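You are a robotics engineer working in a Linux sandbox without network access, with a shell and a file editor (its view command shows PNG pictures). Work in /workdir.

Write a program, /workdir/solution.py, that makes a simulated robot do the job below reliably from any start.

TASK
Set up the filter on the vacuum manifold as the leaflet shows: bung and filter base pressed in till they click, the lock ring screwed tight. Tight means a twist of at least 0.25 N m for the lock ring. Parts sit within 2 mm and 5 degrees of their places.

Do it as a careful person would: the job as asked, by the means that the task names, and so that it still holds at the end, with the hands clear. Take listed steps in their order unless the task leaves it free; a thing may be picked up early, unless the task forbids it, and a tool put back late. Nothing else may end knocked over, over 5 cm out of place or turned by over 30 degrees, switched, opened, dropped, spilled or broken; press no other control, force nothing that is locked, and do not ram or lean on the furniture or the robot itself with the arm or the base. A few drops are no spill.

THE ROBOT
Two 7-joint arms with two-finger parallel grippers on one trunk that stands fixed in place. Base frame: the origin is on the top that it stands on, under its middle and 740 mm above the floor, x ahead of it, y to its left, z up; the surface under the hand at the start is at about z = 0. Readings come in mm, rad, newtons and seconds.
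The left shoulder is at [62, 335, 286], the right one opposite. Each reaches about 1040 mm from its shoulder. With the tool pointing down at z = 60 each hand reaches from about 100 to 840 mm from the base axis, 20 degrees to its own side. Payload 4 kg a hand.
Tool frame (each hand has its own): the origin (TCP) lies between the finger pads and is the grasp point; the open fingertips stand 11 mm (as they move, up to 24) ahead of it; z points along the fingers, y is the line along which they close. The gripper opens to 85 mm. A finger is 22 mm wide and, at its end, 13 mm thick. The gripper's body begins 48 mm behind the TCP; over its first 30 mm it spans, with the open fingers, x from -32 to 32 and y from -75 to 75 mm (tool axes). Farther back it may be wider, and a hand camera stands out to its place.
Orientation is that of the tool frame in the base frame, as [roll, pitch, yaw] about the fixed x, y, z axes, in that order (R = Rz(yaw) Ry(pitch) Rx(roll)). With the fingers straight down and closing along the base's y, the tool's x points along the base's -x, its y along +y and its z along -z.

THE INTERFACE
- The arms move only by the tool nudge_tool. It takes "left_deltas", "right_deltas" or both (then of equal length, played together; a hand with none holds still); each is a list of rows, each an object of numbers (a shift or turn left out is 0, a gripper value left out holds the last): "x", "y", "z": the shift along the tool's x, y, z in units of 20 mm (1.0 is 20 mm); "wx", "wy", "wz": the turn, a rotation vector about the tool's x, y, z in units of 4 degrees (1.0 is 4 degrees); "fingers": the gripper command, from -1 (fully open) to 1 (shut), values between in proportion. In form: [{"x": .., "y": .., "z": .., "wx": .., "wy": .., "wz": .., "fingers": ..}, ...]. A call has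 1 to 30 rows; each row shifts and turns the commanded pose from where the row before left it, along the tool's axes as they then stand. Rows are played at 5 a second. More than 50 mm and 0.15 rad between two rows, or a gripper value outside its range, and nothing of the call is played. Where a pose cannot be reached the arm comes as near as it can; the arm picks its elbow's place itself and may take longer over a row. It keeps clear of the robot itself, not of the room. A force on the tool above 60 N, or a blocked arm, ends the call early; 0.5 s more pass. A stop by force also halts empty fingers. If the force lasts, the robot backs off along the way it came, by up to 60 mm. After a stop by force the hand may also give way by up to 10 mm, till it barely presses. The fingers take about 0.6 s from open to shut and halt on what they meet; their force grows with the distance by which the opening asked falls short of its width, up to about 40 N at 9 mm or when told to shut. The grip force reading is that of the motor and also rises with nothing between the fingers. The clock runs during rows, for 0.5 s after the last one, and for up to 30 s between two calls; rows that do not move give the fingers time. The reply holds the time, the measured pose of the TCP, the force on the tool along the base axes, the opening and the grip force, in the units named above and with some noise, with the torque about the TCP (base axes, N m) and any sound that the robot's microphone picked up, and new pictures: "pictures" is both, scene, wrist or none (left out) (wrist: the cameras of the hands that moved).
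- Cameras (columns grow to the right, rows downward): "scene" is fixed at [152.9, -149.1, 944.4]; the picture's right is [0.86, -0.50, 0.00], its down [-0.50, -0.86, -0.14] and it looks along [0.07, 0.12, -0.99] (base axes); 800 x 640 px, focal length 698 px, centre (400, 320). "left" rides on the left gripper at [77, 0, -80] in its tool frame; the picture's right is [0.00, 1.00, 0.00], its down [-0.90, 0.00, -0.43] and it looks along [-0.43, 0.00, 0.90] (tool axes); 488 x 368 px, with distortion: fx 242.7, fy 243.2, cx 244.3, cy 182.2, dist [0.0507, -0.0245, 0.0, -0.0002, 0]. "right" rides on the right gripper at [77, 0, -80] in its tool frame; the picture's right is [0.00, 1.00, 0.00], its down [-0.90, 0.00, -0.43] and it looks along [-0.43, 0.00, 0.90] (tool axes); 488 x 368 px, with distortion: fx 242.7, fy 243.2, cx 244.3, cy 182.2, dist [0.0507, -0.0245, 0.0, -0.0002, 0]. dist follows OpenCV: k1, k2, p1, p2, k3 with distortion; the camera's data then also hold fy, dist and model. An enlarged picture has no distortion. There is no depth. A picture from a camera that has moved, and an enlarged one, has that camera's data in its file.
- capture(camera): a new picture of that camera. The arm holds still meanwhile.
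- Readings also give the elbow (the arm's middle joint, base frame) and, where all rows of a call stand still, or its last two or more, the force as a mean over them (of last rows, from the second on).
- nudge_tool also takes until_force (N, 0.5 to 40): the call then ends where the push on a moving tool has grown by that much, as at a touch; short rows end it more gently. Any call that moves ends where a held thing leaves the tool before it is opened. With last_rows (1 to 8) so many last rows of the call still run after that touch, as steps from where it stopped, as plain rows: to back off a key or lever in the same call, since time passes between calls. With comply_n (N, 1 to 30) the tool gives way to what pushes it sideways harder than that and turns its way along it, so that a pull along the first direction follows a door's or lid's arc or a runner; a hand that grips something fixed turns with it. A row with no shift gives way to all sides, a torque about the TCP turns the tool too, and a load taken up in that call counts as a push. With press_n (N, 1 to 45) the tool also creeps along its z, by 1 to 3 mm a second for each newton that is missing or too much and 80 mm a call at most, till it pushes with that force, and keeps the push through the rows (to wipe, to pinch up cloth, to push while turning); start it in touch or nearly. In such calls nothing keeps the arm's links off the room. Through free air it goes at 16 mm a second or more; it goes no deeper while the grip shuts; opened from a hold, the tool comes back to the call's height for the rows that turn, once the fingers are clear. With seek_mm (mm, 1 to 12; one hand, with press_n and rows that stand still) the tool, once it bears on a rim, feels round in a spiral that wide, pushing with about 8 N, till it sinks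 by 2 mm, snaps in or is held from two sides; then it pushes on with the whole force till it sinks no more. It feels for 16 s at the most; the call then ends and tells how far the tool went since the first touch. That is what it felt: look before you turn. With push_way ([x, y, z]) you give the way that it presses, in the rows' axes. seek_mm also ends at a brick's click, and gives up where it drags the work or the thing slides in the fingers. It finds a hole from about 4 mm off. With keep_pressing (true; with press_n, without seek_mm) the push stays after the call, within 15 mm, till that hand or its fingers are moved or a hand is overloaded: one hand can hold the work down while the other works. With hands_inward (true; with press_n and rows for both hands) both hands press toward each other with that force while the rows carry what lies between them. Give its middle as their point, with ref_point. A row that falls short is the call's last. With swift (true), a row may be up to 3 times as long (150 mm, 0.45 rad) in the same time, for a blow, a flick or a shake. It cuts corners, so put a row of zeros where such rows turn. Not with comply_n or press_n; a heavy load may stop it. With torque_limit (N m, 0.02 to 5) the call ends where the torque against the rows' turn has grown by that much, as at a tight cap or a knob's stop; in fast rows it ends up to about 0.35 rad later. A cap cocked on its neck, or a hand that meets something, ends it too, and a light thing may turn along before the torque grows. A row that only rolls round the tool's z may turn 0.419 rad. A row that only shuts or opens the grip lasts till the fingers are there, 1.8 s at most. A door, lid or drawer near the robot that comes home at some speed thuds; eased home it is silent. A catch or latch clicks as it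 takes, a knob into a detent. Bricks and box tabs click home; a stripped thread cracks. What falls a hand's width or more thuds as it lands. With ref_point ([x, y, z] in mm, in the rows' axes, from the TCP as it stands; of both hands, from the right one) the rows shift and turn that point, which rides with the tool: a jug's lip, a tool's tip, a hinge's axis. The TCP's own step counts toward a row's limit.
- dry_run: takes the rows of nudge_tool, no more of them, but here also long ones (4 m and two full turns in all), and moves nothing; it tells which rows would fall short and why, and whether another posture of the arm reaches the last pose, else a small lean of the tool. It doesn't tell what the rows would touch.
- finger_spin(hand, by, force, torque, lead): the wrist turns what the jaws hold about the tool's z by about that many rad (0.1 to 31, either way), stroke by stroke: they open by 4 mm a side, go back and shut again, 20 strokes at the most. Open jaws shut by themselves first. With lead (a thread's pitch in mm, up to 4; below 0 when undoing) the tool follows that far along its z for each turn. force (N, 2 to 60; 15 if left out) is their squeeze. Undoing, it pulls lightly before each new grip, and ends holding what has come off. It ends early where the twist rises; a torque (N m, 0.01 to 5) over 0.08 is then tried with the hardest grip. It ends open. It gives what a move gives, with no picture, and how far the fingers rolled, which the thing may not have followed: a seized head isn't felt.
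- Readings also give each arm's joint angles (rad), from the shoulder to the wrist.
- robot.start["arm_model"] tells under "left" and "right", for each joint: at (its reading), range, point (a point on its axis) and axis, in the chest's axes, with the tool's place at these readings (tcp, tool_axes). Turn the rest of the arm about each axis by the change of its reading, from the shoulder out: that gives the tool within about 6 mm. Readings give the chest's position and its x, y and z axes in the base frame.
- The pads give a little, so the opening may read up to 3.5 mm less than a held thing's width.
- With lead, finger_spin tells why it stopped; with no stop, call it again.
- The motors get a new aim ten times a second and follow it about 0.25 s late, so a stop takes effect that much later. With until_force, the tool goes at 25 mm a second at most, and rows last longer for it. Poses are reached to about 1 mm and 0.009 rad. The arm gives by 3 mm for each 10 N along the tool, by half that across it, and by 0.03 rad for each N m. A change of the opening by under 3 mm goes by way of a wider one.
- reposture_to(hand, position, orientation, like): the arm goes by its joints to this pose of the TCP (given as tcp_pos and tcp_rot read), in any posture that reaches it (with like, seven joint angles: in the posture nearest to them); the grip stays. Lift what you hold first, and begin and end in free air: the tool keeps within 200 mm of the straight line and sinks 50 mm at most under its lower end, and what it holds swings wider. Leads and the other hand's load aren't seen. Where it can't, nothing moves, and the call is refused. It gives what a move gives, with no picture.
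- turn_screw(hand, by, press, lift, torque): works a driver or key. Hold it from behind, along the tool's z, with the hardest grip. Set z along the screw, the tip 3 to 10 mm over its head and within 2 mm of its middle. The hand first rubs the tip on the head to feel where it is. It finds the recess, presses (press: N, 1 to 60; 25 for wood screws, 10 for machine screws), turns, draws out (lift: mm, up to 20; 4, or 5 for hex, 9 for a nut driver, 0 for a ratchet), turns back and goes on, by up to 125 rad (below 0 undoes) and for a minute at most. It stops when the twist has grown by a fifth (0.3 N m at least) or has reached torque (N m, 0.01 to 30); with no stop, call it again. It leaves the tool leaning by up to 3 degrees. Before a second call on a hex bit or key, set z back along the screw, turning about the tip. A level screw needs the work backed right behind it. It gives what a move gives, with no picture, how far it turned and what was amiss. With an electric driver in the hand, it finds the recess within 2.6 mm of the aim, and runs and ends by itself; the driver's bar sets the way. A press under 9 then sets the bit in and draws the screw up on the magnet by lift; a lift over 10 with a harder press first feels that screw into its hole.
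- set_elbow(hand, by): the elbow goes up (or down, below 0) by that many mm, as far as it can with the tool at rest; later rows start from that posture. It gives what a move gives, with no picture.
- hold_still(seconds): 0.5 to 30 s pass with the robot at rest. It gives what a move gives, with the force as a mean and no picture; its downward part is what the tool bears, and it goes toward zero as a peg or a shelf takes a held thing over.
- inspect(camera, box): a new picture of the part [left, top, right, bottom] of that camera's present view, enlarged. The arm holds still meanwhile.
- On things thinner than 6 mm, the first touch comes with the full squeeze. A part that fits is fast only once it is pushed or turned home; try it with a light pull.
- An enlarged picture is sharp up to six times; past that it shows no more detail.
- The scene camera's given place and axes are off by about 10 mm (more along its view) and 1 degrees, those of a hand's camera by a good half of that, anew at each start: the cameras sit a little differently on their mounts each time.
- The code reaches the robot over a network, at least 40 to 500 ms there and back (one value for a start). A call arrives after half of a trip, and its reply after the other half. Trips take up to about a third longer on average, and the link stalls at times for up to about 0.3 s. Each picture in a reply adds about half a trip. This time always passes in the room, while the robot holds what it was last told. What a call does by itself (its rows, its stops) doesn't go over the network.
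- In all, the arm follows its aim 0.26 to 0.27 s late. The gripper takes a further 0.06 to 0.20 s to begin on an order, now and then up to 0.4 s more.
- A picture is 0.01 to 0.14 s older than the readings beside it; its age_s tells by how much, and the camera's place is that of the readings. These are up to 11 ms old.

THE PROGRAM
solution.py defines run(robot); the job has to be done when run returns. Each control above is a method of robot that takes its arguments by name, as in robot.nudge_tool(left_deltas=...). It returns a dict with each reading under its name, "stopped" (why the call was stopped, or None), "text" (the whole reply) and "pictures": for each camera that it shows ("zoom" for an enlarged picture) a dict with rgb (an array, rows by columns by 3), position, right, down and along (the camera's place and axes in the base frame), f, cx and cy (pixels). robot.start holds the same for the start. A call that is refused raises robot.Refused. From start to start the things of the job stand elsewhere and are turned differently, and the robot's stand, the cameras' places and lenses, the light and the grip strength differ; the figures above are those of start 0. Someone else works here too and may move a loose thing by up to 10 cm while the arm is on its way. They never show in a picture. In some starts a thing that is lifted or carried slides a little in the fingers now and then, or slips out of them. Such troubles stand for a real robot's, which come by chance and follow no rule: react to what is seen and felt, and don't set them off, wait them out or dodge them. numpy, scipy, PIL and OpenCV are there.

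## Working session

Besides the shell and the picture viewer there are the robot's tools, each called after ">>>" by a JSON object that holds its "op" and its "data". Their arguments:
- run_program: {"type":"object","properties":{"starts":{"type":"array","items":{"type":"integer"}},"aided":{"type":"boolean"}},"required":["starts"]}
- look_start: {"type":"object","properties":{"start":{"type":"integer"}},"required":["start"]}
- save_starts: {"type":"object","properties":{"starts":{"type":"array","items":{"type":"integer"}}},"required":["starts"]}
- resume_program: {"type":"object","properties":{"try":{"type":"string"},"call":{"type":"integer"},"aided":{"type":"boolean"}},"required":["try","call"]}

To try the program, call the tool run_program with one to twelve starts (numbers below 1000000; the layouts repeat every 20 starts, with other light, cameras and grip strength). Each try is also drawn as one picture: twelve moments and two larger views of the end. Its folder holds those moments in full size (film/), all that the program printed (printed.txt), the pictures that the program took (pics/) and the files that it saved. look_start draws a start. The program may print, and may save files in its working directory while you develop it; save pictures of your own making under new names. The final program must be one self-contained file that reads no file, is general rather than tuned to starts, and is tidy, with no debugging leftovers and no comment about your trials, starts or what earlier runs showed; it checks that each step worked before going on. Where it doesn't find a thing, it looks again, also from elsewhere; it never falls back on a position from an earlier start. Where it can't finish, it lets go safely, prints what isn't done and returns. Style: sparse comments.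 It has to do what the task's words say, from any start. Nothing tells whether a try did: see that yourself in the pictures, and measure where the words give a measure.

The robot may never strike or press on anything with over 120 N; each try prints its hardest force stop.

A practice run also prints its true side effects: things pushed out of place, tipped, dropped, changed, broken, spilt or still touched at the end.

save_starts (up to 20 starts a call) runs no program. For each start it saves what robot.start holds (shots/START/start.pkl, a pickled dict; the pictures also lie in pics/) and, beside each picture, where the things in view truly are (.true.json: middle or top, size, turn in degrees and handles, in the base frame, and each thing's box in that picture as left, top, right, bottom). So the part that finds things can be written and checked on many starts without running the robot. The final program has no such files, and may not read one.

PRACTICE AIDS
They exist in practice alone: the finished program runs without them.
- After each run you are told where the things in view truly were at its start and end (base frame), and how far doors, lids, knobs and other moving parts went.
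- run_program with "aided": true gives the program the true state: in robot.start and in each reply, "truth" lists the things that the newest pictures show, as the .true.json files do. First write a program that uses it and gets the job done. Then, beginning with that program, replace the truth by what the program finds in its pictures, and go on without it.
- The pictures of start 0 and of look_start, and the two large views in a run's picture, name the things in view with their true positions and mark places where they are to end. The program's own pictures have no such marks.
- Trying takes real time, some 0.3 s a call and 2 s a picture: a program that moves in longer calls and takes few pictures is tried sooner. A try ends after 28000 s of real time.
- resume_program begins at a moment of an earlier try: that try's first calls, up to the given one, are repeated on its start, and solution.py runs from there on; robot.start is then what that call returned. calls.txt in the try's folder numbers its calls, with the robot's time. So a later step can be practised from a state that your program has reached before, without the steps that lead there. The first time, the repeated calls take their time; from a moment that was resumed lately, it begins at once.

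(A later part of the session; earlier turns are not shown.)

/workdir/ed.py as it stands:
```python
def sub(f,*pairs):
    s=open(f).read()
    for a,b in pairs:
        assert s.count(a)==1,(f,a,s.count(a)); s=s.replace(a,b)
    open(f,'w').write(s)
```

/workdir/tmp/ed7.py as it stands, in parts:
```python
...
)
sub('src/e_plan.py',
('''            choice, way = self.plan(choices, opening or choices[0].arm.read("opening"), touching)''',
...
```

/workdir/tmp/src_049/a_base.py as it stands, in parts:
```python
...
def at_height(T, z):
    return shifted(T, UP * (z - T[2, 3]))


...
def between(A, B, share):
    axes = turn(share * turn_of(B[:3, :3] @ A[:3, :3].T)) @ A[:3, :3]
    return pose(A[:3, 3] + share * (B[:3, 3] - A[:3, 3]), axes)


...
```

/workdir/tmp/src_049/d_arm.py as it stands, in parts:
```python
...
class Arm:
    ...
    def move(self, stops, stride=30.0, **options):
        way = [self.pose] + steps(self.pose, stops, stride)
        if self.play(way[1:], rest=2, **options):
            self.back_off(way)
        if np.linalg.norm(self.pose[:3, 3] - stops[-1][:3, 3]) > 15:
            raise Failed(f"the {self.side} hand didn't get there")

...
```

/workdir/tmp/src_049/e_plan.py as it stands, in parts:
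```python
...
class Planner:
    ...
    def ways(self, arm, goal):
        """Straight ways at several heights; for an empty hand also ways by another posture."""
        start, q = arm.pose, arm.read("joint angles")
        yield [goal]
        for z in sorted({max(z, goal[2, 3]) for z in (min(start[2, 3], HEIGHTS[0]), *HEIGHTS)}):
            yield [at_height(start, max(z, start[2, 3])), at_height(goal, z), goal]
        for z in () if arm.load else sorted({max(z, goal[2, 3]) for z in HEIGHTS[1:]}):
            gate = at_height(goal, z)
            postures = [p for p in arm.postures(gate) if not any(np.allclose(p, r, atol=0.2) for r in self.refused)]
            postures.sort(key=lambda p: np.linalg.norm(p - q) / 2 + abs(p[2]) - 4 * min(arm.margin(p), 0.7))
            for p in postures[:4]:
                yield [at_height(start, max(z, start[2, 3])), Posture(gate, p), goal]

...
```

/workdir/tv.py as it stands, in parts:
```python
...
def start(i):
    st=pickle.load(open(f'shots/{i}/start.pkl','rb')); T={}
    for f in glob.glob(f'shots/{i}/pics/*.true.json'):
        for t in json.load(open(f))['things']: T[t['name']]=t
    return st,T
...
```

```bash
cd /workdir && sed -n 1,310p src/f_job.py
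```

```text
# ---------------------------------------------------------------- the job

BENCH, REACH = np.array([(-20, -360), (600, 380)]), np.array([(-100, -620), (740, 620)])
STATIONS = np.vstack([grid((250, -440), (470, 440), 220), (140, 0)])
PARKS = np.array([(400, 540, 410), (400, 330, 410), (350, 240, 410), (280, 200, 410)])
HEADINGS = range(0, 360, 15)
PROPS = ("manifold", "stand", "leaflet")
# Turns of the hand, and the port's place in the tool frame, for finding how a hand's camera sits.
SIGHTS = [(0, (20, 0, 190)), (-80, (20, 50, 170)), (-80, (0, -15, 70)), (0, (-20, 10, 55)), (80, (5, 10, 70)),
          (80, (25, -55, 170))]
PECKS = [np.zeros(3)] * 2 + [leaning(a)[:, 0] * r for r, n in ((0.7, 6), (1.4, 10)) for a in np.arange(n) * 360 / n]
STROKE, RING_GRIP, SHOVE = 36.0, 26.0, 70.0


def points_down(hand):
    return tilt_of(hand) > 110


def holding(hand, grip, foot, spin=0, along=UP):
    """The hand's pose that puts the gripped part's foot there, with its axis turned the shortest way to along."""
    axes = (hand @ grip)[:3, :3]
    return pose(foot, leaning(spin) @ tipping(axes[:, 2], along) @ axes) @ np.linalg.inv(grip)


class Job:
    def __init__(self, robot):
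        self.link = Link(robot)
        self.arms = left, right = Arm(self.link, "left"), Arm(self.link, "right")
        left.other, right.other = right, left
        self.things, self.stack, self.scene_error = {}, [], np.zeros(3)
        self.planner = Planner(self.arms, self.things)
        self.travel = self.planner.travel
        self.axis, self.mistaken, self.heard = None, [], 0
        self.tight = self.clicked = self.shaken = False

    # Finding things

    def park(self, arm):
        """Takes the hand out of the way; it stays near the trunk as long as the room isn't known."""
        places = PARKS[0 if "manifold" in self.things else -1:] * (1, arm.outward, 1)
        if np.linalg.norm(places - arm.pose[:3, 3], axis=1).min() > 20:
            self.travel([Choice(arm, [pose(place, tool_axes(h * arm.outward))], 40 * k)
                         for k, place in enumerate(places) for h in (-60, -30, 0)], 85)
        arm.parked = arm.berth()

    def loose(self):
        return [name for name in PARTS if name not in self.stack]

    def places(self, name, spots):
        """Where the thing may rest, as (spots, floor): on the table in front of the leaflet, or on another thing."""
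        points, free, raised = np.pad(spots, ((0, 0), (0, 1))), np.ones(len(spots), bool), []

        def gaps(other, block=0):
            return SHAPES[other].blocks[block].placed(self.things[other]).gaps(points)

        if name != "leaflet" and "leaflet" in self.things:
            local = carried(np.linalg.inv(self.things["leaflet"]), points)
            free = (local[:, 0] < -5) | (abs(local[:, 1]) > 220)
        if name == "stand":
            free &= gaps("manifold") > 25
        if name in PARTS:
            free &= gaps("manifold", 1) > SHAPES[name].radius - 8
            raised.append((spots[free & (gaps("manifold") < 1)], PLATE_TOP))
            free &= gaps("manifold") > 1e-6
        if name in PARTS and "stand" in self.things:
            free &= gaps("stand") > 8
            raised.append((spots[gaps("stand") <= 8], POST_TOP if name == "disc" else STAND_TOP))
        return [(spots[free], 0)] + raised + self.perches(name, spots, (0, 1))

    def perches(self, name, spots, shares):
        """Where a dropped part may rest on the stack: so many shares of its way in above its seat."""
        if name not in self.loose()[:1] or not self.shaken:
            return []
        near = spots[np.linalg.norm(spots - self.axis[:2], axis=1) < 25]
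        return [(near, PARTS[name].seat + share * PARTS[name].entry) for share in shares]

    def propped(self, view, name, spots, misses):
        """Fits of a part that may have fallen against something."""
        shape, points = SHAPES[name], np.pad(spots, ((0, 0), (0, 1)))
        gaps = [SHAPES[n].blocks[0].placed(self.things[n]).gaps(points) for n in PROPS if n in self.things]
        near = spots[(abs(np.array(gaps) - 5) < 15).any(0)]
        guesses = ranked(misses)[:4]
        tilts = (25, 60, 120, 155) if 180 in shape.tilts else (25, 60)
        for tilt, (there, floor) in product(tilts, [(near, PLATE_TOP), *self.perches(name, spots, [0.75])]):
            guesses += ranked(view.search(shape, there, [floor], [tilt]))[:2]
        return [view.fit_freely(shape, T) for _, T in guesses]

    def doubtful(self, score, T):
        """Whether this is a weak fit among other people's things, or where one has misled before."""
        zones = [block.placed(self.things["manifold"]) for block in SURROUNDINGS] if self.axis is not None else []
        zones += [Block((0, 0, -100), (0, 0, 300), 25, pose(old[:3, 3])) for old in self.mistaken]
        return score < SURE and any(zone.gaps(T[None, :3, 3])[0] < 0 for zone in zones)

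    def notice(self, view, names, area, wanted=None):
        """Looks for the things over the area; gives the names of those that it sees."""
        seen = []
        for arm in self.arms:
            view.hide(arm.bulk())
        for name in names:
            shape, known = SHAPES[name], self.things.get(name)
            aside = known is not None and name != wanted
            if aside and not (abs(known[:2, 3] - area.mean(0)) < np.ptp(area, axis=0) / 2).all():
                continue
            spots, to_take = grid(*area, shape.step), name == wanted and name in PARTS
            fits = [] if known is None else [view.fit(shape, known, reach=6)]
            for tilts in (shape.tilts[:2], () if aside else shape.tilts[2:]):
                if tilts and (best_of(fits)[0] < SURE or (to_take and 0 in tilts)):
                    found = [fit for there, floor in self.places(name, spots) for fit in view.search(shape, there, [floor], tilts)]
                    fits += [fit for fit in found if fit[0] > SURE or not aside]
            if to_take and best_of(fits)[0] < SURE:
                fits += self.propped(view, name, spots, fits)
            score, T = best_of(fit for fit in fits if not self.doubtful(*fit))
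            if score > SEEN:
                self.things[name] = T
                seen.append(name)
        return seen

    def survey(self, names, wanted=None):
        view = self.link.view("scene", shifted(camera_of(self.link.robot.start["pictures"]["scene"]), -self.scene_error))
        seen = self.notice(view, names, BENCH, wanted)
        return seen + self.notice(view, [wanted], REACH, wanted) if wanted and wanted not in seen else seen

    def look_for(self, name, choices=()):
        """Brings a hand over the thing: by one of the choices or else from place to place; gives that arm."""
        names = ["stand"] + self.loose() if name in PARTS else [name]
        last = self.things[name][:2, 3] if name in self.things else BENCH.mean(0)
        stations = [s for s in STATIONS if "manifold" in self.things or np.linalg.norm(s) < 420]
        for spot in [None] * bool(choices) + sorted(stations, key=lambda s: np.linalg.norm(s - last)):
            if spot is not None:
                arm = self.arms[int(spot[1] < 0)]
                self.park(arm.other)
                choices = [Choice(arm, [pose((*spot, 290), tool_axes(h))]) for h in HEADINGS[::2]]
            with suppress(NoWay):
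                arm = self.travel(choices, 85).arm
                under = at_height(arm.pose @ pose((-15, 0, 0)), 0)[:3, 3]
                if name in self.notice(arm.look(under), names, under[:2] + [[-170], [170]], name):
                    return arm
                self.things.pop(name, None)
        self.mistaken.clear()
        raise Failed(f"the {name} is nowhere to be seen")

    def find_port(self):
        """Finds the port, and by it how the cameras really sit."""
        from_scene = "manifold" in self.survey(["leaflet", "manifold"])
        if not from_scene:
            self.look_for("manifold")
        first_guess = self.things["manifold"][:3, 3]
        port, sights = first_guess + UP * PORT_TOP, []
        for arm in self.arms:
            self.park(arm.other)
            ahead = heading_of(port - arm.points[1])
            for swing, place in SIGHTS:
                self.travel([Choice(arm, [pose(port, tool_axes(ahead + swing + more)) @ pose(-np.array(place))], abs(more))
                             for more in (0, -20, 20, -40, 40)])
                if not sights:
                    if not self.notice(arm.look(port, 150), ["manifold"], port[:2] + [[-60], [60]], "manifold"):
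                        self.look_for("manifold")
                    port = self.things["manifold"][:3, 3] + UP * PORT_TOP
                view = arm.look(port, 36)
                spots = grid(port[:2] - 18, port[:2] + 18, SHAPES["port"].step)
                score, T = best_of(view.search(SHAPES["port"], spots, (-8, -4, 0, 4, 8)))
                if T is not None:
                    score, T = view.fit(SHAPES["port"], T, (50, 50, 30, 1e-4, 1e-4, 1), reach=1.2)
                if score > SEEN:
                    sights.append((arm, arm.pose, unit(T[:3, 3] + UP * PORT_TOP - view.eye) @ view.axes))
                    port, misses = self.adjust_cameras(port, sights)
            if not sights or sum(s[0] is arm and miss < 0.6 for s, miss in zip(sights, misses)) < 4:
                raise Failed(f"the {arm.side} hand doesn't see the port well")
        self.axis = port * (1, 1, 0)
        self.things["port"], self.things["manifold"] = pose(self.axis), pose(self.axis, self.things["manifold"][:3, :3])
        self.scene_error = (first_guess - self.axis) * from_scene
        if "leaflet" in self.things:
            self.things["leaflet"] = shifted(self.things["leaflet"], -self.scene_error)

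    def adjust_cameras(self, port, sights):
        """Sets the cameras' mount errors so that all lines of sight meet in the port; gives it and how far each misses."""
        def misses(x):
            for arm, error in zip(self.arms, x[2:].reshape(2, 6)):
                arm.mount_error = pose(4 * error[:3], turn(0.007 * error[3:]))
            seen = [(carried(np.linalg.inv(T @ arm.mount @ arm.mount_error), np.r_[x[:2], PORT_TOP]), way)
                    for arm, T, way in sights]
            return np.array([np.cross(point, way) for point, way in seen])

        x = least_squares(lambda x: np.r_[misses(x).ravel() / 0.1, x[2:]], np.r_[port[:2], np.zeros(12)],
                          loss="soft_l1", f_scale=2).x
        return np.r_[x[:2], PORT_TOP], np.linalg.norm(misses(x), axis=1)

    # Handling parts

    def grips(self, name, T, arms):
        """The choices for taking the part in this pose, each with a stop over it and the grip."""
        waists, tilt, along = PARTS[name].waists, tilt_of(T), heading_of(T[:3, 2])
        tip = np.eye(3) if 45 <= tilt <= 135 else tipping(UP, T[:3, 2] * np.sign(T[2, 2]))
        if tilt < 45:
            # A leaning hand holds with the lower corners of its pads.
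            grips = [(pose(carried(T, UP * (waists[0] + abs(lean) / 25)), tip @ tool_axes(h, lean))
                      @ pose((8 * np.sign(lean), 0, -20)), 2 * abs(lean)) for h in HEADINGS for lean in (0, 25, -25, 45)]
        else:
            leans = ([(h, lean, 0) for h in HEADINGS[::2] for lean in (-30, -45, 45, 60)] if tilt > 135 else
                     [(along, -30, 0), (along, -45, 0), (along + 180, 45, 0), (along + 180, 60, 0)])
            # These only serve to carry it to where there is more room.
            leans += ([(h, lean, 200) for h in HEADINGS[::2] for lean in (0, 25)] if tilt > 135 else
                      [(h, lean, 200) for h in (along, along + 180) for lean in (0, 25, -25, 45)])
            point = carried(T, UP * waists[1 + int(tilt > 135)])
            grips = [(pose(point, tip @ tool_axes(h, lean)) @ pose(UP * -15), cost) for h, lean, cost in leans]

        def to_stack(G):
            for spin in (0, 45, -45, 90, -90, 135, -135):
                home = holding(G, np.linalg.inv(G) @ T, self.axis + UP * PARTS[name].seat, spin)
                z = home[2, 3] + PARTS[name].entry + 45
                yield [at_height(G, z), at_height(home, z), home]

        over = SHAPES[name].span(T)[1] + 48
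        return [Choice(arm, [shifted(G, tip[:, 2] / tip[2, 2] * (over - G[2, 3])), G], cost, to_stack if tilt < 135 else None)
                for G, cost in grips for arm in arms]

    def on_stack(self, name):
        return name in self.things and np.linalg.norm(self.things[name][:2, 3] - self.axis[:2]) < 30

    def touching(self, name):
        return [name] + ["port", *self.stack] * int(self.on_stack(name))

    def go_over(self, name):
        """Finds the part and brings a hand over it; gives that arm."""
        choices = []
        if name in self.things:
            T = self.things[name]
            over = at_height(pose(SHAPES[name].centre(T)), max(250, SHAPES[name].span(T)[1] + 130))[:3, 3]
            choices = [Choice(arm, [pose(over, tool_axes(h)) @ pose((aside, 0, 0))], aside / 5)
                       for arm in self.arms for h in HEADINGS for aside in (0, 90)]
            with suppress(NoWay):
                best = self.planner.plan(self.grips(name, T, self.arms), SHAPES[name].gape, self.touching(name))[0]
                choices = [c._replace(cost=c.cost + angle_between(best.stops[0], c.stops[0]) / 5)
                           for c in choices if c.arm is best.arm]
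        return self.look_for(name, choices)

    def approach(self, name, arm):
        """Makes this hand, or else the other, ready to grip the part; gives that arm and the stops of its grip."""
        for arms in ([arm], self.arms):
            with suppress(NoWay):
                return self.travel(self.grips(name, self.things[name], arms), SHAPES[name].gape, self.touching(name))[:2]
            self.park(arm)
        raise NoGrip(f"the fingers have no room at the {name}")

    def look_closely(self, arm, name):
        """Finds the part's pose from near by; gives the shift and turn by which it differs from the expected one."""
        shape, expected = SHAPES[name], self.things[name]
        centre = shape.centre(expected)
        view = arm.look(centre, np.hypot(shape.radius, shape.height / 2) + 12)
        fits = [view.fit(shape, expected)]
        fits.append(view.fit_freely(shape, fits[0][1]))
        for heading, rise in product(HEADINGS[::4] if best_of(fits)[0] < SURE else (), (-5, 5)):
            guess = pose(centre + UP * rise, tipping(UP, leaning(heading, 12)[:, 2])) @ shifted(expected, -centre)
            fits.append(view.fit_freely(shape, guess))
        score, T = best_of(fits)
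        if score < SEEN:
            self.mistaken.append(self.things.pop(name))
            raise Failed(f"the {name} isn't where it seemed to be")
        self.things[name] = T
        return pose(shape.centre(T), tipping(expected[:3, 2], T[:3, 2])) @ pose(-centre)

    def make_room(self, name):
        """Takes away a loose part that stands in the way of gripping this one, or else shoves this one clear."""
        T = self.things[name]
        grips, hand = self.grips(name, T, self.arms), hand_balls(SHAPES[name].gape)
        for other in self.loose()[1:]:
            near = other in self.things and np.linalg.norm((self.things[other] - T)[:3, 3]) < 200
            if near and self.planner.foresee(grips, hand, self.planner.blocks([name, other])) < np.inf:
                with suppress(NoGrip):
                    return self.put_down(self.take(other))
        self.mistaken.append(T)
        with suppress(NoWay):
            return self.shove(name)
        del self.things[name]
        raise Failed(f"the {name} can't be reached")

    def shove(self, name):
        """Pushes the part with shut fingers to where it can be gripped."""
        shape, T, blocks = SHAPES[name], self.things[name], self.planner.blocks([name])
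        centre, body, choices = shape.centre(T), [shape.blocks[0].placed(T)], []
        for way in (leaning(heading)[:, 0] for heading in HEADINGS):
            room = np.min([block.gaps(np.linspace(centre, centre + SHOVE * way, 4)) for block in blocks[1:]], axis=0)
            if room.min() < min(room[0], shape.radius) - 4:
                continue
            later = self.planner.foresee(self.grips(name, shifted(T, SHOVE * way), self.arms), hand_balls(shape.gape), blocks)
            behind = shape.span(pose((0, 0, 0), tipping(way, UP)) @ shifted(T, -centre))[0] - 20
            tips = centre * (1, 1, 0) + behind * way + UP * (shape.span(T)[0] + 14)
            for heading, lean in product(HEADINGS[::3], (0, 30, 50)):
                G = pose(tips, tool_axes(heading, lean)) @ pose(UP * -17)
                if crowding(balls_at(G, hand_balls(0)), body) < np.inf:
                    stops = [shifted(G, UP * 110), G, shifted(G, (SHOVE + 7) * way)]
                    choices += [Choice(arm, stops, min(later, 2000) / 2 + lean) for arm in self.arms]
        arm, stops = self.travel(choices, 0, [name])[:2]
        self.things[name] = shifted(T, (stops[2] - stops[1])[:3, 3])
        arm.move([between(*stops[:2], 0.8), stops[1]], stride=5, until_force=4)
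        arm.move(stops[2:], stride=3, until_force=4)
        arm.move([shifted(between(*stops[1:], 0.8), UP * rise) for rise in (0, 110)], stride=10)

    def take(self, name):
        arm = self.go_over(name)
        for _ in range(3):
            arm, stops = self.approach(name, arm)
            over, G = self.look_closely(arm, name) @ np.array(stops)
            if np.linalg.norm((G - stops[1])[:3, 3]) < 6 and angle_between(G, stops[1]) < 8:
                break
        try:
            for share in (0.3, 0.8, 1, 1):
                arm.move([between(over, G, share)], stride=5, until_force=5)
```

```bash
cd /workdir && sed -n 311,620p src/f_job.py; cat dev.py; cat lg.sh
```

```text
        except Stopped:
            if arm.halted_at[2, 3] > G[2, 3] + 5:
                raise
            arm.move([shifted(arm.halted_at, UP * 1.5)], stride=5)
        arm.pinch(name)
        held = np.linalg.inv(arm.pose) @ self.things[name]
        arm.load, arm.width = name, arm.read("opening")
        arm.grip = pose(held[:3, 3] * (1, 0, 1), turn([0, np.arctan2(held[0, 2], held[2, 2]), 0]))
        arm.move([shifted(arm.pose, UP * 15)], stride=5)
        arm.move([shifted(arm.pose, UP * (70 if self.on_stack(name) else 40))])
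        return arm

    def gauge_grip(self, arm):
        """Looks how the part now sits in the fingers, where it may have slid or swung."""
        shape, T = SHAPES[arm.load], arm.pose @ arm.grip
        view = arm.look(shape.centre(T), np.hypot(shape.radius, shape.height / 2) + 15)
        best = (SEEN, T)
        for swings in ((0,), (-0.06, 0.06, -0.14, 0.14)):
            for swing, slid in product(swings if best[0] < SURE else (), range(0, 13, 2)):
                guess = shifted(arm.pose @ pose(UP * 12, turn([0, swing, 0])) @ shifted(arm.grip, UP * -12), UP * -slid)
                best = best_of([best, view.fit(shape, guess, (1, 0.3, 3, 1e-4, 0.01, 1e-4), 2, arm.pose[:3, :3])])
        arm.grip = np.linalg.inv(arm.pose) @ best[1]

    def let_go(self, arm, push=0.0):
        """Takes the load off the part, opens and goes up."""
        name, arm.load = arm.load, None
        self.things[name] = arm.pose @ arm.grip
        arm.shift(np.r_[0.3 * arm.force[:2], 0.3 * max(push, 0)])
        arm.fingers(SHAPES[name].gape - 2)
        arm.move([at_height(arm.pose, max(arm.pose[2, 3], SHAPES[name].span(self.things[name])[1]) + 45)], stride=15)

    def put_down(self, arm):
        """Sets the held part on a free spot; if it isn't upright, a quarter turn nearer to that where the hand can."""
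        shape = SHAPES[arm.load]
        self.gauge_grip(arm)
        T = arm.pose @ arm.grip
        turns = [(UP if tilt_of(T) < 135 else -unit(arm.pose[:3, 2] * (1, 1, 0)), 0), (T[:3, 2], 400)]
        spots, blocks = np.pad(grid((140, -300), (500, 300), 20), ((0, 0), (0, 1))), self.planner.blocks()
        room = np.min([block.gaps(spots + UP * 5) for block in blocks[1:]], axis=0)
        room = np.minimum(room, cdist(spots[:, :2], [a.points[1, :2] for a in self.arms]).min(1) - 170)
        hand, choices = hand_balls(shape.gape), []
        for _ in range(12):
            k = np.argmax(np.minimum(room, 130) - np.linalg.norm(spots - T[:3, 3] * (1, 1, 0), axis=1) / 10)
            for spin, (along, cost) in product(HEADINGS[::2], turns):
                G = holding(arm.pose, arm.grip, spots[k], spin, along)
                G = shifted(G, spots[k] - shape.centre(G @ arm.grip) * (1, 1, 0) - UP * shape.span(G @ arm.grip)[0])
                if points_down(G) and arm.postures(G, (-30, 0, 30)):
                    if 45 < tilt_of(G @ arm.grip) < 135:
                        cost += self.planner.foresee(self.grips(arm.load, G @ arm.grip, self.arms), hand, blocks)
                    choices.append(Choice(arm, [shifted(G, UP * 90), G], cost + 0.5 * max(110 - room[k], 0)))
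            room[np.linalg.norm(spots - spots[k], axis=1) < 70] = 0
        try:
            G = self.travel(choices).stops[-1]
        except NoWay:
            G = shifted(arm.pose, UP * -shape.span(arm.pose @ arm.grip)[0])
        arm.play(steps(arm.pose, [shifted(G, UP * 8)], 5), rest=3, until_force=3)
        self.sink(arm, G[2, 3] - 6, lambda: 1.5)
        self.let_go(arm)

    def sink(self, arm, z, limit):
        """Lowers the hand toward z, giving way sideways, till it pushes with limit(); gives that push."""
        tare, force, touching = arm.force.clip(-1, 1), np.zeros(3), False
        for _ in range(60):
            left = arm.pose[2, 3] - z
            if left < 0.2 or force[2] > limit():
                break
            give = 0.25 * force[:2] * (np.linalg.norm(force[:2]) > 0.6)
            if touching or left < 4:
                stopped = arm.shift(np.r_[give, -0.7])
            else:
                stopped = arm.shift(np.r_[give, -min(left - 3.5, 12)], stride=1, until_force=2.5)
            force = arm.force - tare
            touching = stopped or force[2] > 1
        return force[2]

    def insert(self, arm):
        """Lowers the held part onto the stack, feeling round for the way in, and lets go."""
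        part, presses = PARTS[arm.load], 0
        foot = self.axis + UP * (part.seat + part.drop)
        homes = [holding(arm.pose, arm.grip, foot, spin) for spin in HEADINGS]
        self.travel([Choice(arm, [shifted(G, UP * (part.entry + 45)), G]) for G in homes], touching=["port", *self.stack])
        for k, peck in enumerate(PECKS):
            afresh = k in (0, 1, 8)
            if afresh:
                arm.move([holding(arm.pose, arm.grip, foot + UP * (part.entry + 45))], stride=10)
                self.gauge_grip(arm)
            home = holding(arm.pose, arm.grip, foot + peck)
            for gap in (20, 11, 6, 3.5, 2)[0 if afresh else 3:]:
                if arm.play(steps(arm.pose, [shifted(home, UP * (part.entry + gap))], 5), rest=2, until_force=3):
                    break

            def short():
                return arm.pose[2, 3] - home[2, 3]

            push = self.sink(arm, home[2, 3] - 1.5 - 3 * part.clicks, lambda: 8 if part.clicks and short() < 15 else 3.5)
            if short() < (5 if part.clicks else 3):
                presses += push > 5
                # The microphone can miss a click.
                if not part.clicks or self.link.latch_sounds(self.heard) or presses > 2:
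                    return self.let_go(arm, push)
            arm.move([at_height(home, max(home[2, 3] + part.entry, arm.pose[2, 3]) + 6)], stride=3)
        arm.move([shifted(arm.pose, UP * 40)], stride=10)
        raise Failed(f"the {arm.load} doesn't go on")

    def put_on(self, arm):
        name, part = arm.load, PARTS[arm.load]
        try:
            self.insert(arm)
        except Failed:
            # A part that slips over the stack may well fall into its place.
            if arm.load or np.linalg.norm(arm.pose[:2, 3] - self.axis[:2]) > 70:
                raise
            self.things[name] = pose(self.axis + UP * part.seat)
            if part.clicks:
                raise
            self.planner.withdraw(arm)
        if not (part.clicks and self.link.latch_sounds(self.heard) or self.sits([arm], name, part.seat)):
            raise Failed(f"the {name} doesn't sit right")
        self.stack.append(name)
        self.heard = len(self.link.sounds)

    def sits(self, arms, name, z):
        """Looks whether the part stands straight on the stack, with its foot at z."""
        top = max(SHAPES[n].span(self.things[n])[1] for n in [name] + self.stack)
        choices = [Choice(arm, [pose(self.axis + UP * (top + 45), tool_axes(h)) @ pose((45, 0, 0))])
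                   for arm in arms for h in HEADINGS]
        # The funnel hides the far side of the ring.
        shape, least = SHAPES[name].above(PARTS[name].hidden), SEEN * (0.75 if name == "ring" else 1)
        for _ in range(3):
            arm = self.travel(choices, 85).arm
            view = arm.look(self.axis + UP * (z + (shape.height + PARTS[name].hidden) / 2), 50)
            score, T = best_of(view.fit(shape, pose(self.axis + UP * (z + more)), (0.3, 0.3, 5, 0.01, 0.01, 1e-3), 1.5)
                               for more in range(0, 11, 2))
            if score > least:
                self.things[name] = T
                if abs(T[2, 3] - z) < 2.2 and tilt_of(T) < 4:
                    return True
            choices = [c for c in choices if c.arm is arm and angle_between(c.stops[0], arm.pose) > 50]
        return False

    def add_part(self):
        name = self.loose()[0]
        self.survey(["stand"] + self.loose(), name)
        if self.shaken and self.stack and not self.on_stack(name):
            top = self.stack[-1]
            if not self.sits(self.arms, top, PARTS[top].seat):
                raise Failed(f"the {self.stack.pop()} has left its place")
            self.clear_hands()
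        try:
            arm = self.take(name)
        except NoGrip:
            return self.make_room(name)
        self.shaken, tilt = False, tilt_of(arm.pose @ arm.grip)
        # The base would hardly stay standing on its stem, so it goes from lying straight into the bung.
        if tilt < 45 or (tilt < 135 and name == "base" and points_down(holding(arm.pose, arm.grip, self.axis))):
            self.put_on(arm)
        else:
            self.put_down(arm)

    # Screwing

    def from_side(self, heading, tilt, z, back):
        return pose(self.axis + UP * z - leaning(heading)[:, 0] * back, tool_axes(heading, tilt))

    def screwed(self, T, degrees):
        """The pose after a right-hand turn down the stack's thread."""
        return pose(self.axis - UP * PITCH * degrees / 360, leaning(-degrees)) @ shifted(T, -self.axis)

    def side_grips(self, arms, tilts, z, back, swings=()):
        """The choices for reaching in at the stack, each arm from its own side, which leaves room for the other."""
        choices = []
        for arm, heading, tilt in product(arms, range(80, 201, 6), tilts):
            G = self.from_side(-arm.outward * heading, tilt, z, back)
            stops = [G @ pose(UP * -75), G, *(self.screwed(G, swing) for swing in swings)]
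            choices.append(Choice(arm, stops, abs(tilt - tilts[0]) + abs(heading - 105) / 4))
        return choices

    def reach_in(self, choices, opening):
        arm, stops = self.travel(choices, opening, ["port", *self.stack])[:2]
        for share in (0.4, 0.8, 1, 1):
            arm.move([between(*stops[:2], share)], stride=5, until_force=5)
        return arm, stops[1]

    def back_out(self, arm, opening):
        arm.fingers(opening)
        arm.move([arm.pose @ pose(UP * -75)], stride=10)

    def twist(self, arm):
        """The twist between the two hands, about the stack."""
        return (arm.read("moment")[2] - arm.other.read("moment")[2]) / 2

    def screw(self, arm, start):
        """Turns the ring stroke by stroke, gently till it binds and then by degrees till it is tight."""
        z, binding, elbow = self.things["ring"][2, 3], False, arm.read("elbow")
        for _ in range(45):
            begin = at_height(start, z + RING_GRIP)
            arm.move([self.screwed(begin, angle_between(begin, arm.pose) * k) for k in (0.75, 0.5, 0.25, 0)], opening=66)
            arm.keep_elbow(elbow)
            arm.move([begin])
            arm.pinch("ring", 0 if binding else 53)
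            if binding:
                twists = []
                for _ in range(24):
                    arm.play([self.screwed(arm.pose, 0.8)], rest=3)
                    twists.append(self.twist(arm))
                    if twists[-1] > 1.4 * TWIST or sum(twist > TWIST for twist in twists) > 1:
                        return
                binding = False
            else:
                binding = arm.play([self.screwed(arm.pose, a) for a in np.linspace(0, STROKE, 19)[1:]], torque_limit=0.18)
                binding = binding or self.twist(arm) > 0.18
                z = max(z - PITCH * angle_between(begin, arm.pose) / 360, RING_HOME)
            arm.fingers(66)
        raise Failed("the ring doesn't get tight")

    def tighten(self):
        """One hand holds the base, which would turn along, while the other screws the ring down."""
        holder, _ = self.reach_in(self.side_grips(self.arms, (72, 65), 90, 10), 64)
        arm = holder.other
        strokes = self.side_grips([arm], (58, 52), RING_HOME + RING_GRIP + 3, 10, np.linspace(0, STROKE, 4))
        try:
            holder.pinch("base")
            _, start = self.reach_in(strokes, 72)
            try:
                self.screw(arm, start)
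            finally:
                self.back_out(arm, 72)
            self.park(arm)
            holder.shift(UP * 0)
            holder.shift(UP * 0.3 * self.sink(holder, holder.pose[2, 3] - 8, lambda: 8))
        finally:
            self.back_out(holder, 64)
        self.tight = self.sits([holder], "ring", RING_HOME)
        if not self.tight:
            raise Failed("the ring isn't down on its thread")

    def click_bung(self):
        """The base's click jolts the bung loose. Pinches its head and presses it in again, if need be after easing it up."""
        heard = len(self.link.sounds)
        arm, grip = self.reach_in(self.side_grips(self.arms, (60,), 80, back=24), 46)
        try:
            arm.pinch("bung")
            for lift in (0, 3, 5):
                if self.link.latch_sounds(heard)[-1:] != ["snap"]:
                    arm.shift(UP * lift, stride=1)
                    push = self.sink(arm, grip[2, 3] - 6, lambda: 6)
                    arm.shift(np.r_[0.3 * arm.force[:2], 0.2 * push])
        finally:
            self.back_out(arm, 46)
        self.clicked = self.link.latch_sounds(heard)[-1:] == ["snap"]
        if not self.clicked:
            raise Failed("the bung didn't click")

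    # The order of things

    def clear_hands(self):
        for arm in self.arms:
            if arm.load:
                self.put_down(arm)
            self.planner.withdraw(arm)
            self.park(arm)

    def next_step(self):
        if self.axis is None:
            return self.find_port
        if self.loose():
            return self.add_part
        if not self.tight:
            return self.tighten
        return None if self.clicked else self.click_bung

    def do(self):
        troubles = []
        self.survey(["leaflet", "manifold"])
        for _ in range(40):
            step = self.next_step()
            try:
                self.clear_hands()
                self.planner.latest.clear()
                if step is None:
                    break
                step()
            except (Failed, self.link.robot.Refused) as trouble:
                print(f"Trouble: {trouble}.")
                troubles.append(str(trouble))
                self.planner.failed += self.planner.latest
                self.shaken = True
                if len(troubles) > 14 or troubles.count(str(trouble)) > 4:
                    break
        with suppress(Failed, self.link.robot.Refused):
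            self.clear_hands()
        undone = ([f"the {name} isn't on" for name in self.loose()] + ["the ring isn't tight"] * (not self.tight)
                  + ["the bung isn't clicked in"] * (not self.clicked))
        print("Not done: " + "; ".join(undone) + "." if undone else "The filter is set up.")


def run(robot):
    Job(robot).do()


# ---- dev
import time, pickle, sys
np.set_printoptions(precision=2, suppress=True, linewidth=200)
NM={'bung':'rubber bung','base':'filter base','disc':'sintered filter disc','funnel':'filter funnel','ring':'lock ring','stand':'filter parts stand','leaflet':'filter leaflet'}
DEV={'n':0,'job':None,'truth':{},'pic':0}
def LOG(*a):
    j=DEV['job']; open('log.txt','a').write(f"[{DEV['n']} {j.link.reading['time'] if j else 0:.0f}s cpu{time.process_time():.0f}] "+' '.join(map(str,a))+'\n')
_call=Link.call
def call(self,control,**k):
    DEV['n']+=1
    try: r=_call(self,control,**k)
    except self.robot.Refused as e: LOG('REFUSED',control,e); raise
    ex=[l[:150] for l in r['text'].split('\n') if not l.startswith(('time','left_','right_','chest','left joints','right joints','hardest','stops so','truth','taken'))]
    if ex and control!='inspect': LOG('   !',ex)
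    if control=='inspect': DEV['pic']+=1
    for t in r.get('truth',[]) or []: DEV['truth'][t['name']]=t
    return r
Link.call=call
def tru(name):
    t=DEV['truth'].get(NM.get(name)); return (t['centre'],t['tilt']) if t else ''
_vi=View.__init__
def vi(self,picture,camera,cast): _vi(self,picture,camera,cast); self.id=DEV['n']; self.rgb=picture['rgb']; self.camera=camera; self.picture=picture; self.last=None
View.__init__=vi
def snap(v,items,tag):
    im=np.ascontiguousarray(np.asarray(v.rgb)[...,::-1]).copy()
    for sh,T in items:
        if T is None: continue
        for u in v.project(sh.outline(T,v.eye)[0]): cv2.circle(im,tuple(np.rint(u).astype(int).tolist()),1,(255,0,255),-1)
    cv2.imwrite(f'v{v.id:04d}_{tag}.jpg',im)
    pickle.dump((v.camera,[T for _,T in items],DEV['truth'],[(a.pose,a.grip) for a in DEV['job'].arms]),open(f'v{v.id:04d}_{tag}.pkl','wb'))
def nameof(shape): return next((n for n,s in SHAPES.items() if s is shape or (s.paint==shape.paint and s.height==shape.height and n in PARTS)),'?')
_fit=View.fit; _search=View.search
def search(self,shape,*a,**k):
    DEV['quiet']=True; t=time.process_time(); r=_search(self,shape,*a,**k); DEV['quiet']=False; n=nameof(shape); b=best_of(r)
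    if b[0]>0.2: LOG(f'   search {n} {b[0]:.2f}',shape.centre(b[1]),f'tilt {tilt_of(b[1]):.0f} {time.process_time()-t:.1f}s',tru(n))
    return r
_ff=View.fit_freely
def ff(self,shape,T):
    DEV['quiet']=True; r=_ff(self,shape,T); DEV['quiet']=False; n=nameof(shape)
    if r[0]>0.25: LOG(f'   fit freely {n} {r[0]:.2f}',shape.centre(r[1]),'moved',shape.centre(r[1])-shape.centre(T),f'tilt {tilt_of(r[1]):.1f}',tru(n))
    if not DEV.get('noticing') and (self.last is None or r[0]>self.last): self.last=r[0]; snap(self,[(shape,r[1])],n)
    return r
View.fit_freely=ff
def fit(self,shape,T,leeway=RESTING,*a,**k):
    r=_fit(self,shape,T,leeway,*a,**k); n=nameof(shape)
    if not DEV.get('quiet'):
        if r[0]>0.2: LOG(f'   fit {n} {r[0]:.2f}',shape.centre(r[1]),'moved',shape.centre(r[1])-shape.centre(T),f'tilt {tilt_of(r[1]):.1f}',tru(n))
        if not DEV.get('noticing') and (self.last is None or r[0]>self.last): self.last=r[0]; snap(self,[(shape,r[1])],n)
    return r
View.search=search; View.fit=fit
_notice=Job.notice
def notice(self,view,names,*a,**k):
    DEV['noticing']=True; r=_notice(self,view,names,*a,**k); DEV['noticing']=False
    LOG('  noticed',r); snap(view,[(SHAPES[n],self.things[n]) for n in r],'notice'); return r
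Job.notice=notice
def wrap(cls,name,show=None):
    f=getattr(cls,name)
    def g(self,*a,**k):
        if show is None: LOG(name,*[x.side if isinstance(x,Arm) else x for x in a if isinstance(x,(Arm,str))])
        t=time.process_time()
        try: r=f(self,*a,**k)
        except Failed as e: LOG('FAILED in',name,e); raise
        if show: LOG(' ',name,show(self,r,*a),f'{time.process_time()-t:.1f}s')
        return r
    setattr(cls,name,g)
for n in('find_port','take','put_on','put_down','tighten','click_bung','let_go','screw','back_out','make_room','shove'): wrap(Job,n)
def desc(T): return f"{T[:3,3].round(0)} h{heading_of(np.cross(T[:3,1],-UP)):.0f} t{np.degrees(np.arcsin(np.clip(T[2,0],-1,1))):.0f}"
wrap(Planner,'plan',lambda s,r,*a:f"{r[0].arm.side} {desc(r[0].stops[0])} way {['J' if isinstance(w,Posture) else round(w[2,3]) for w in r[1]]} from q {r[0].arm.read('joint angles')}")
wrap(Job,'adjust_cameras',lambda s,r,*a:f"{r[0]} miss {r[1]} "+' '.join(f"{x.mount_error[:3,3]} {np.degrees(turn_of(x.mount_error[:3,:3]))}" for x in s.arms))
wrap(Job,'sits',lambda s,r,arms,n,z:f"{n} {r} {s.things[n][:3,3]-s.axis-UP*z} tilt {tilt_of(s.things[n]):.1f}")
wrap(Job,'sink',lambda s,r,arm,z,l:f"push {r:.1f} at {arm.pose[:3,3]} over {arm.pose[2,3]-z:.1f} F {arm.force}"+(f" foot-axis {(arm.pose@arm.grip)[:3,3]-s.axis}" if arm.load else ''))
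_gg=Job.gauge_grip
def gg(self,arm):
    a=arm.grip; _gg(self,arm); LOG('  gauge',arm.load,'foot',a[:3,3],'->',arm.grip[:3,3],f'turned {angle_between(a,arm.grip):.1f}')
Job.gauge_grip=gg
wrap(Arm,'fingers',lambda s,r,o:f"{s.side} {o:.0f} -> {s.read('opening')} {s.read('grasp_force')} at {s.pose[:3,3]} F {s.force}")
_tw=Job.twist
def tw(self,arm):
    holder=arm.other; r=_tw(self,arm); LOG(f'   twist {r:.2f}',arm.read('moment'),holder.read('moment'),desc(arm.pose),arm.force,holder.read('force')); return r
Job.twist=tw
_shift=Arm.shift
def shift(self,by,*a,**k):
    r=_shift(self,by,*a,**k); LOG('     shift',np.array(by),'->',self.pose[:3,3],self.force,'STOP' if r else ''); return r
Arm.shift=shift
_ke=Arm.keep_elbow
def ke(self,place):
    a=self.read('elbow'); P=self.pose; _ke(self,place); LOG('   elbow off',a-place,'->',self.read('elbow')-place,'tool moved',(self.pose-P)[:3,3])
Arm.keep_elbow=ke
_ns=Job.next_step
def ns(self):
    pickle.dump((self.things,self.stack,self.scene_error,self.axis,self.tight,self.link.sounds,[(a.mount,a.mount_error,a.load,a.grip) for a in self.arms]),open(f"state{DEV['n']:04d}.pkl",'wb'))
    LOG('=== step; stack',self.stack,self.link.sounds); return _ns(self)
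Job.next_step=ns
def run(robot):
    if RESUME: robot.start['pictures']={c:robot.capture(camera=c)['pictures'][c] for c in ('scene','left','right')}
    j=Job(robot); DEV['job']=j
    if RESUME:
        DEV['n']=RESUME[0]; st=pickle.loads(RESUME[1]); j.things.update(st[0]); j.stack,j.scene_error,j.axis,j.tight,j.link.sounds=st[1:6]; j.heard=len(j.link.sounds); j.shaken=True
        for a,s in zip(j.arms,st[6]): a.mount,a.mount_error,a.load,a.grip=s
    try: j.do()
    finally: print('sounds',j.link.sounds,'calls',DEV['n'],'pics',DEV['pic'],'cpu',round(time.process_time()),'time',j.link.reading['time'])
#!/bin/bash
# lg.sh RUN from_call to_call [all]
awk -v a=$2 -v b=$3 '{n=substr($1,2)+0} n>=a && n<=b' runs/$1/log.txt | if [ -z "$4" ]; then grep -v '^\[[^]]*\]  *\(shift\|fit\|search\)'; else cat; fi | cut -c1-${W:-190}
```

```bash
cd /workdir && cat > e9.py <<'E'
from ed import sub
sub('src/e_plan.py',("""        yield [goal]
""","""        yield [goal]
        yield [at_height(between(start, goal, 0.5), max(start[2, 3], goal[2, 3])), goal]
"""))
sub('src/f_job.py',("arm.move(stops[2:], stride=3, until_force=4)","arm.move(stops[2:], stride=3, until_force=8)"))
E
python3 e9.py; cat ed.py; grep -n "between(start, goal" src/*.py; grep -n "until_force=8" src/*.py; python3 build.py dev; awk 'length>125{print FILENAME": "FNR": "length}' src/*.py
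```

```text
def sub(f,*pairs):
    s=open(f).read()
    for a,b in pairs:
        assert s.count(a)==1,(f,a,s.count(a)); s=s.replace(a,b)
    open(f,'w').write(s)
src/e_plan.py:65:        yield [at_height(between(start, goal, 0.5), max(start[2, 3], goal[2, 3])), goal]
src/f_job.py:298:        arm.move(stops[2:], stride=3, until_force=8)
src/d_arm.py: 37: 131
src/d_arm.py: 103: 130
src/d_arm.py: 117: 128
src/f_job.py: 110: 131
src/f_job.py: 216: 126
src/f_job.py: 287: 126
```

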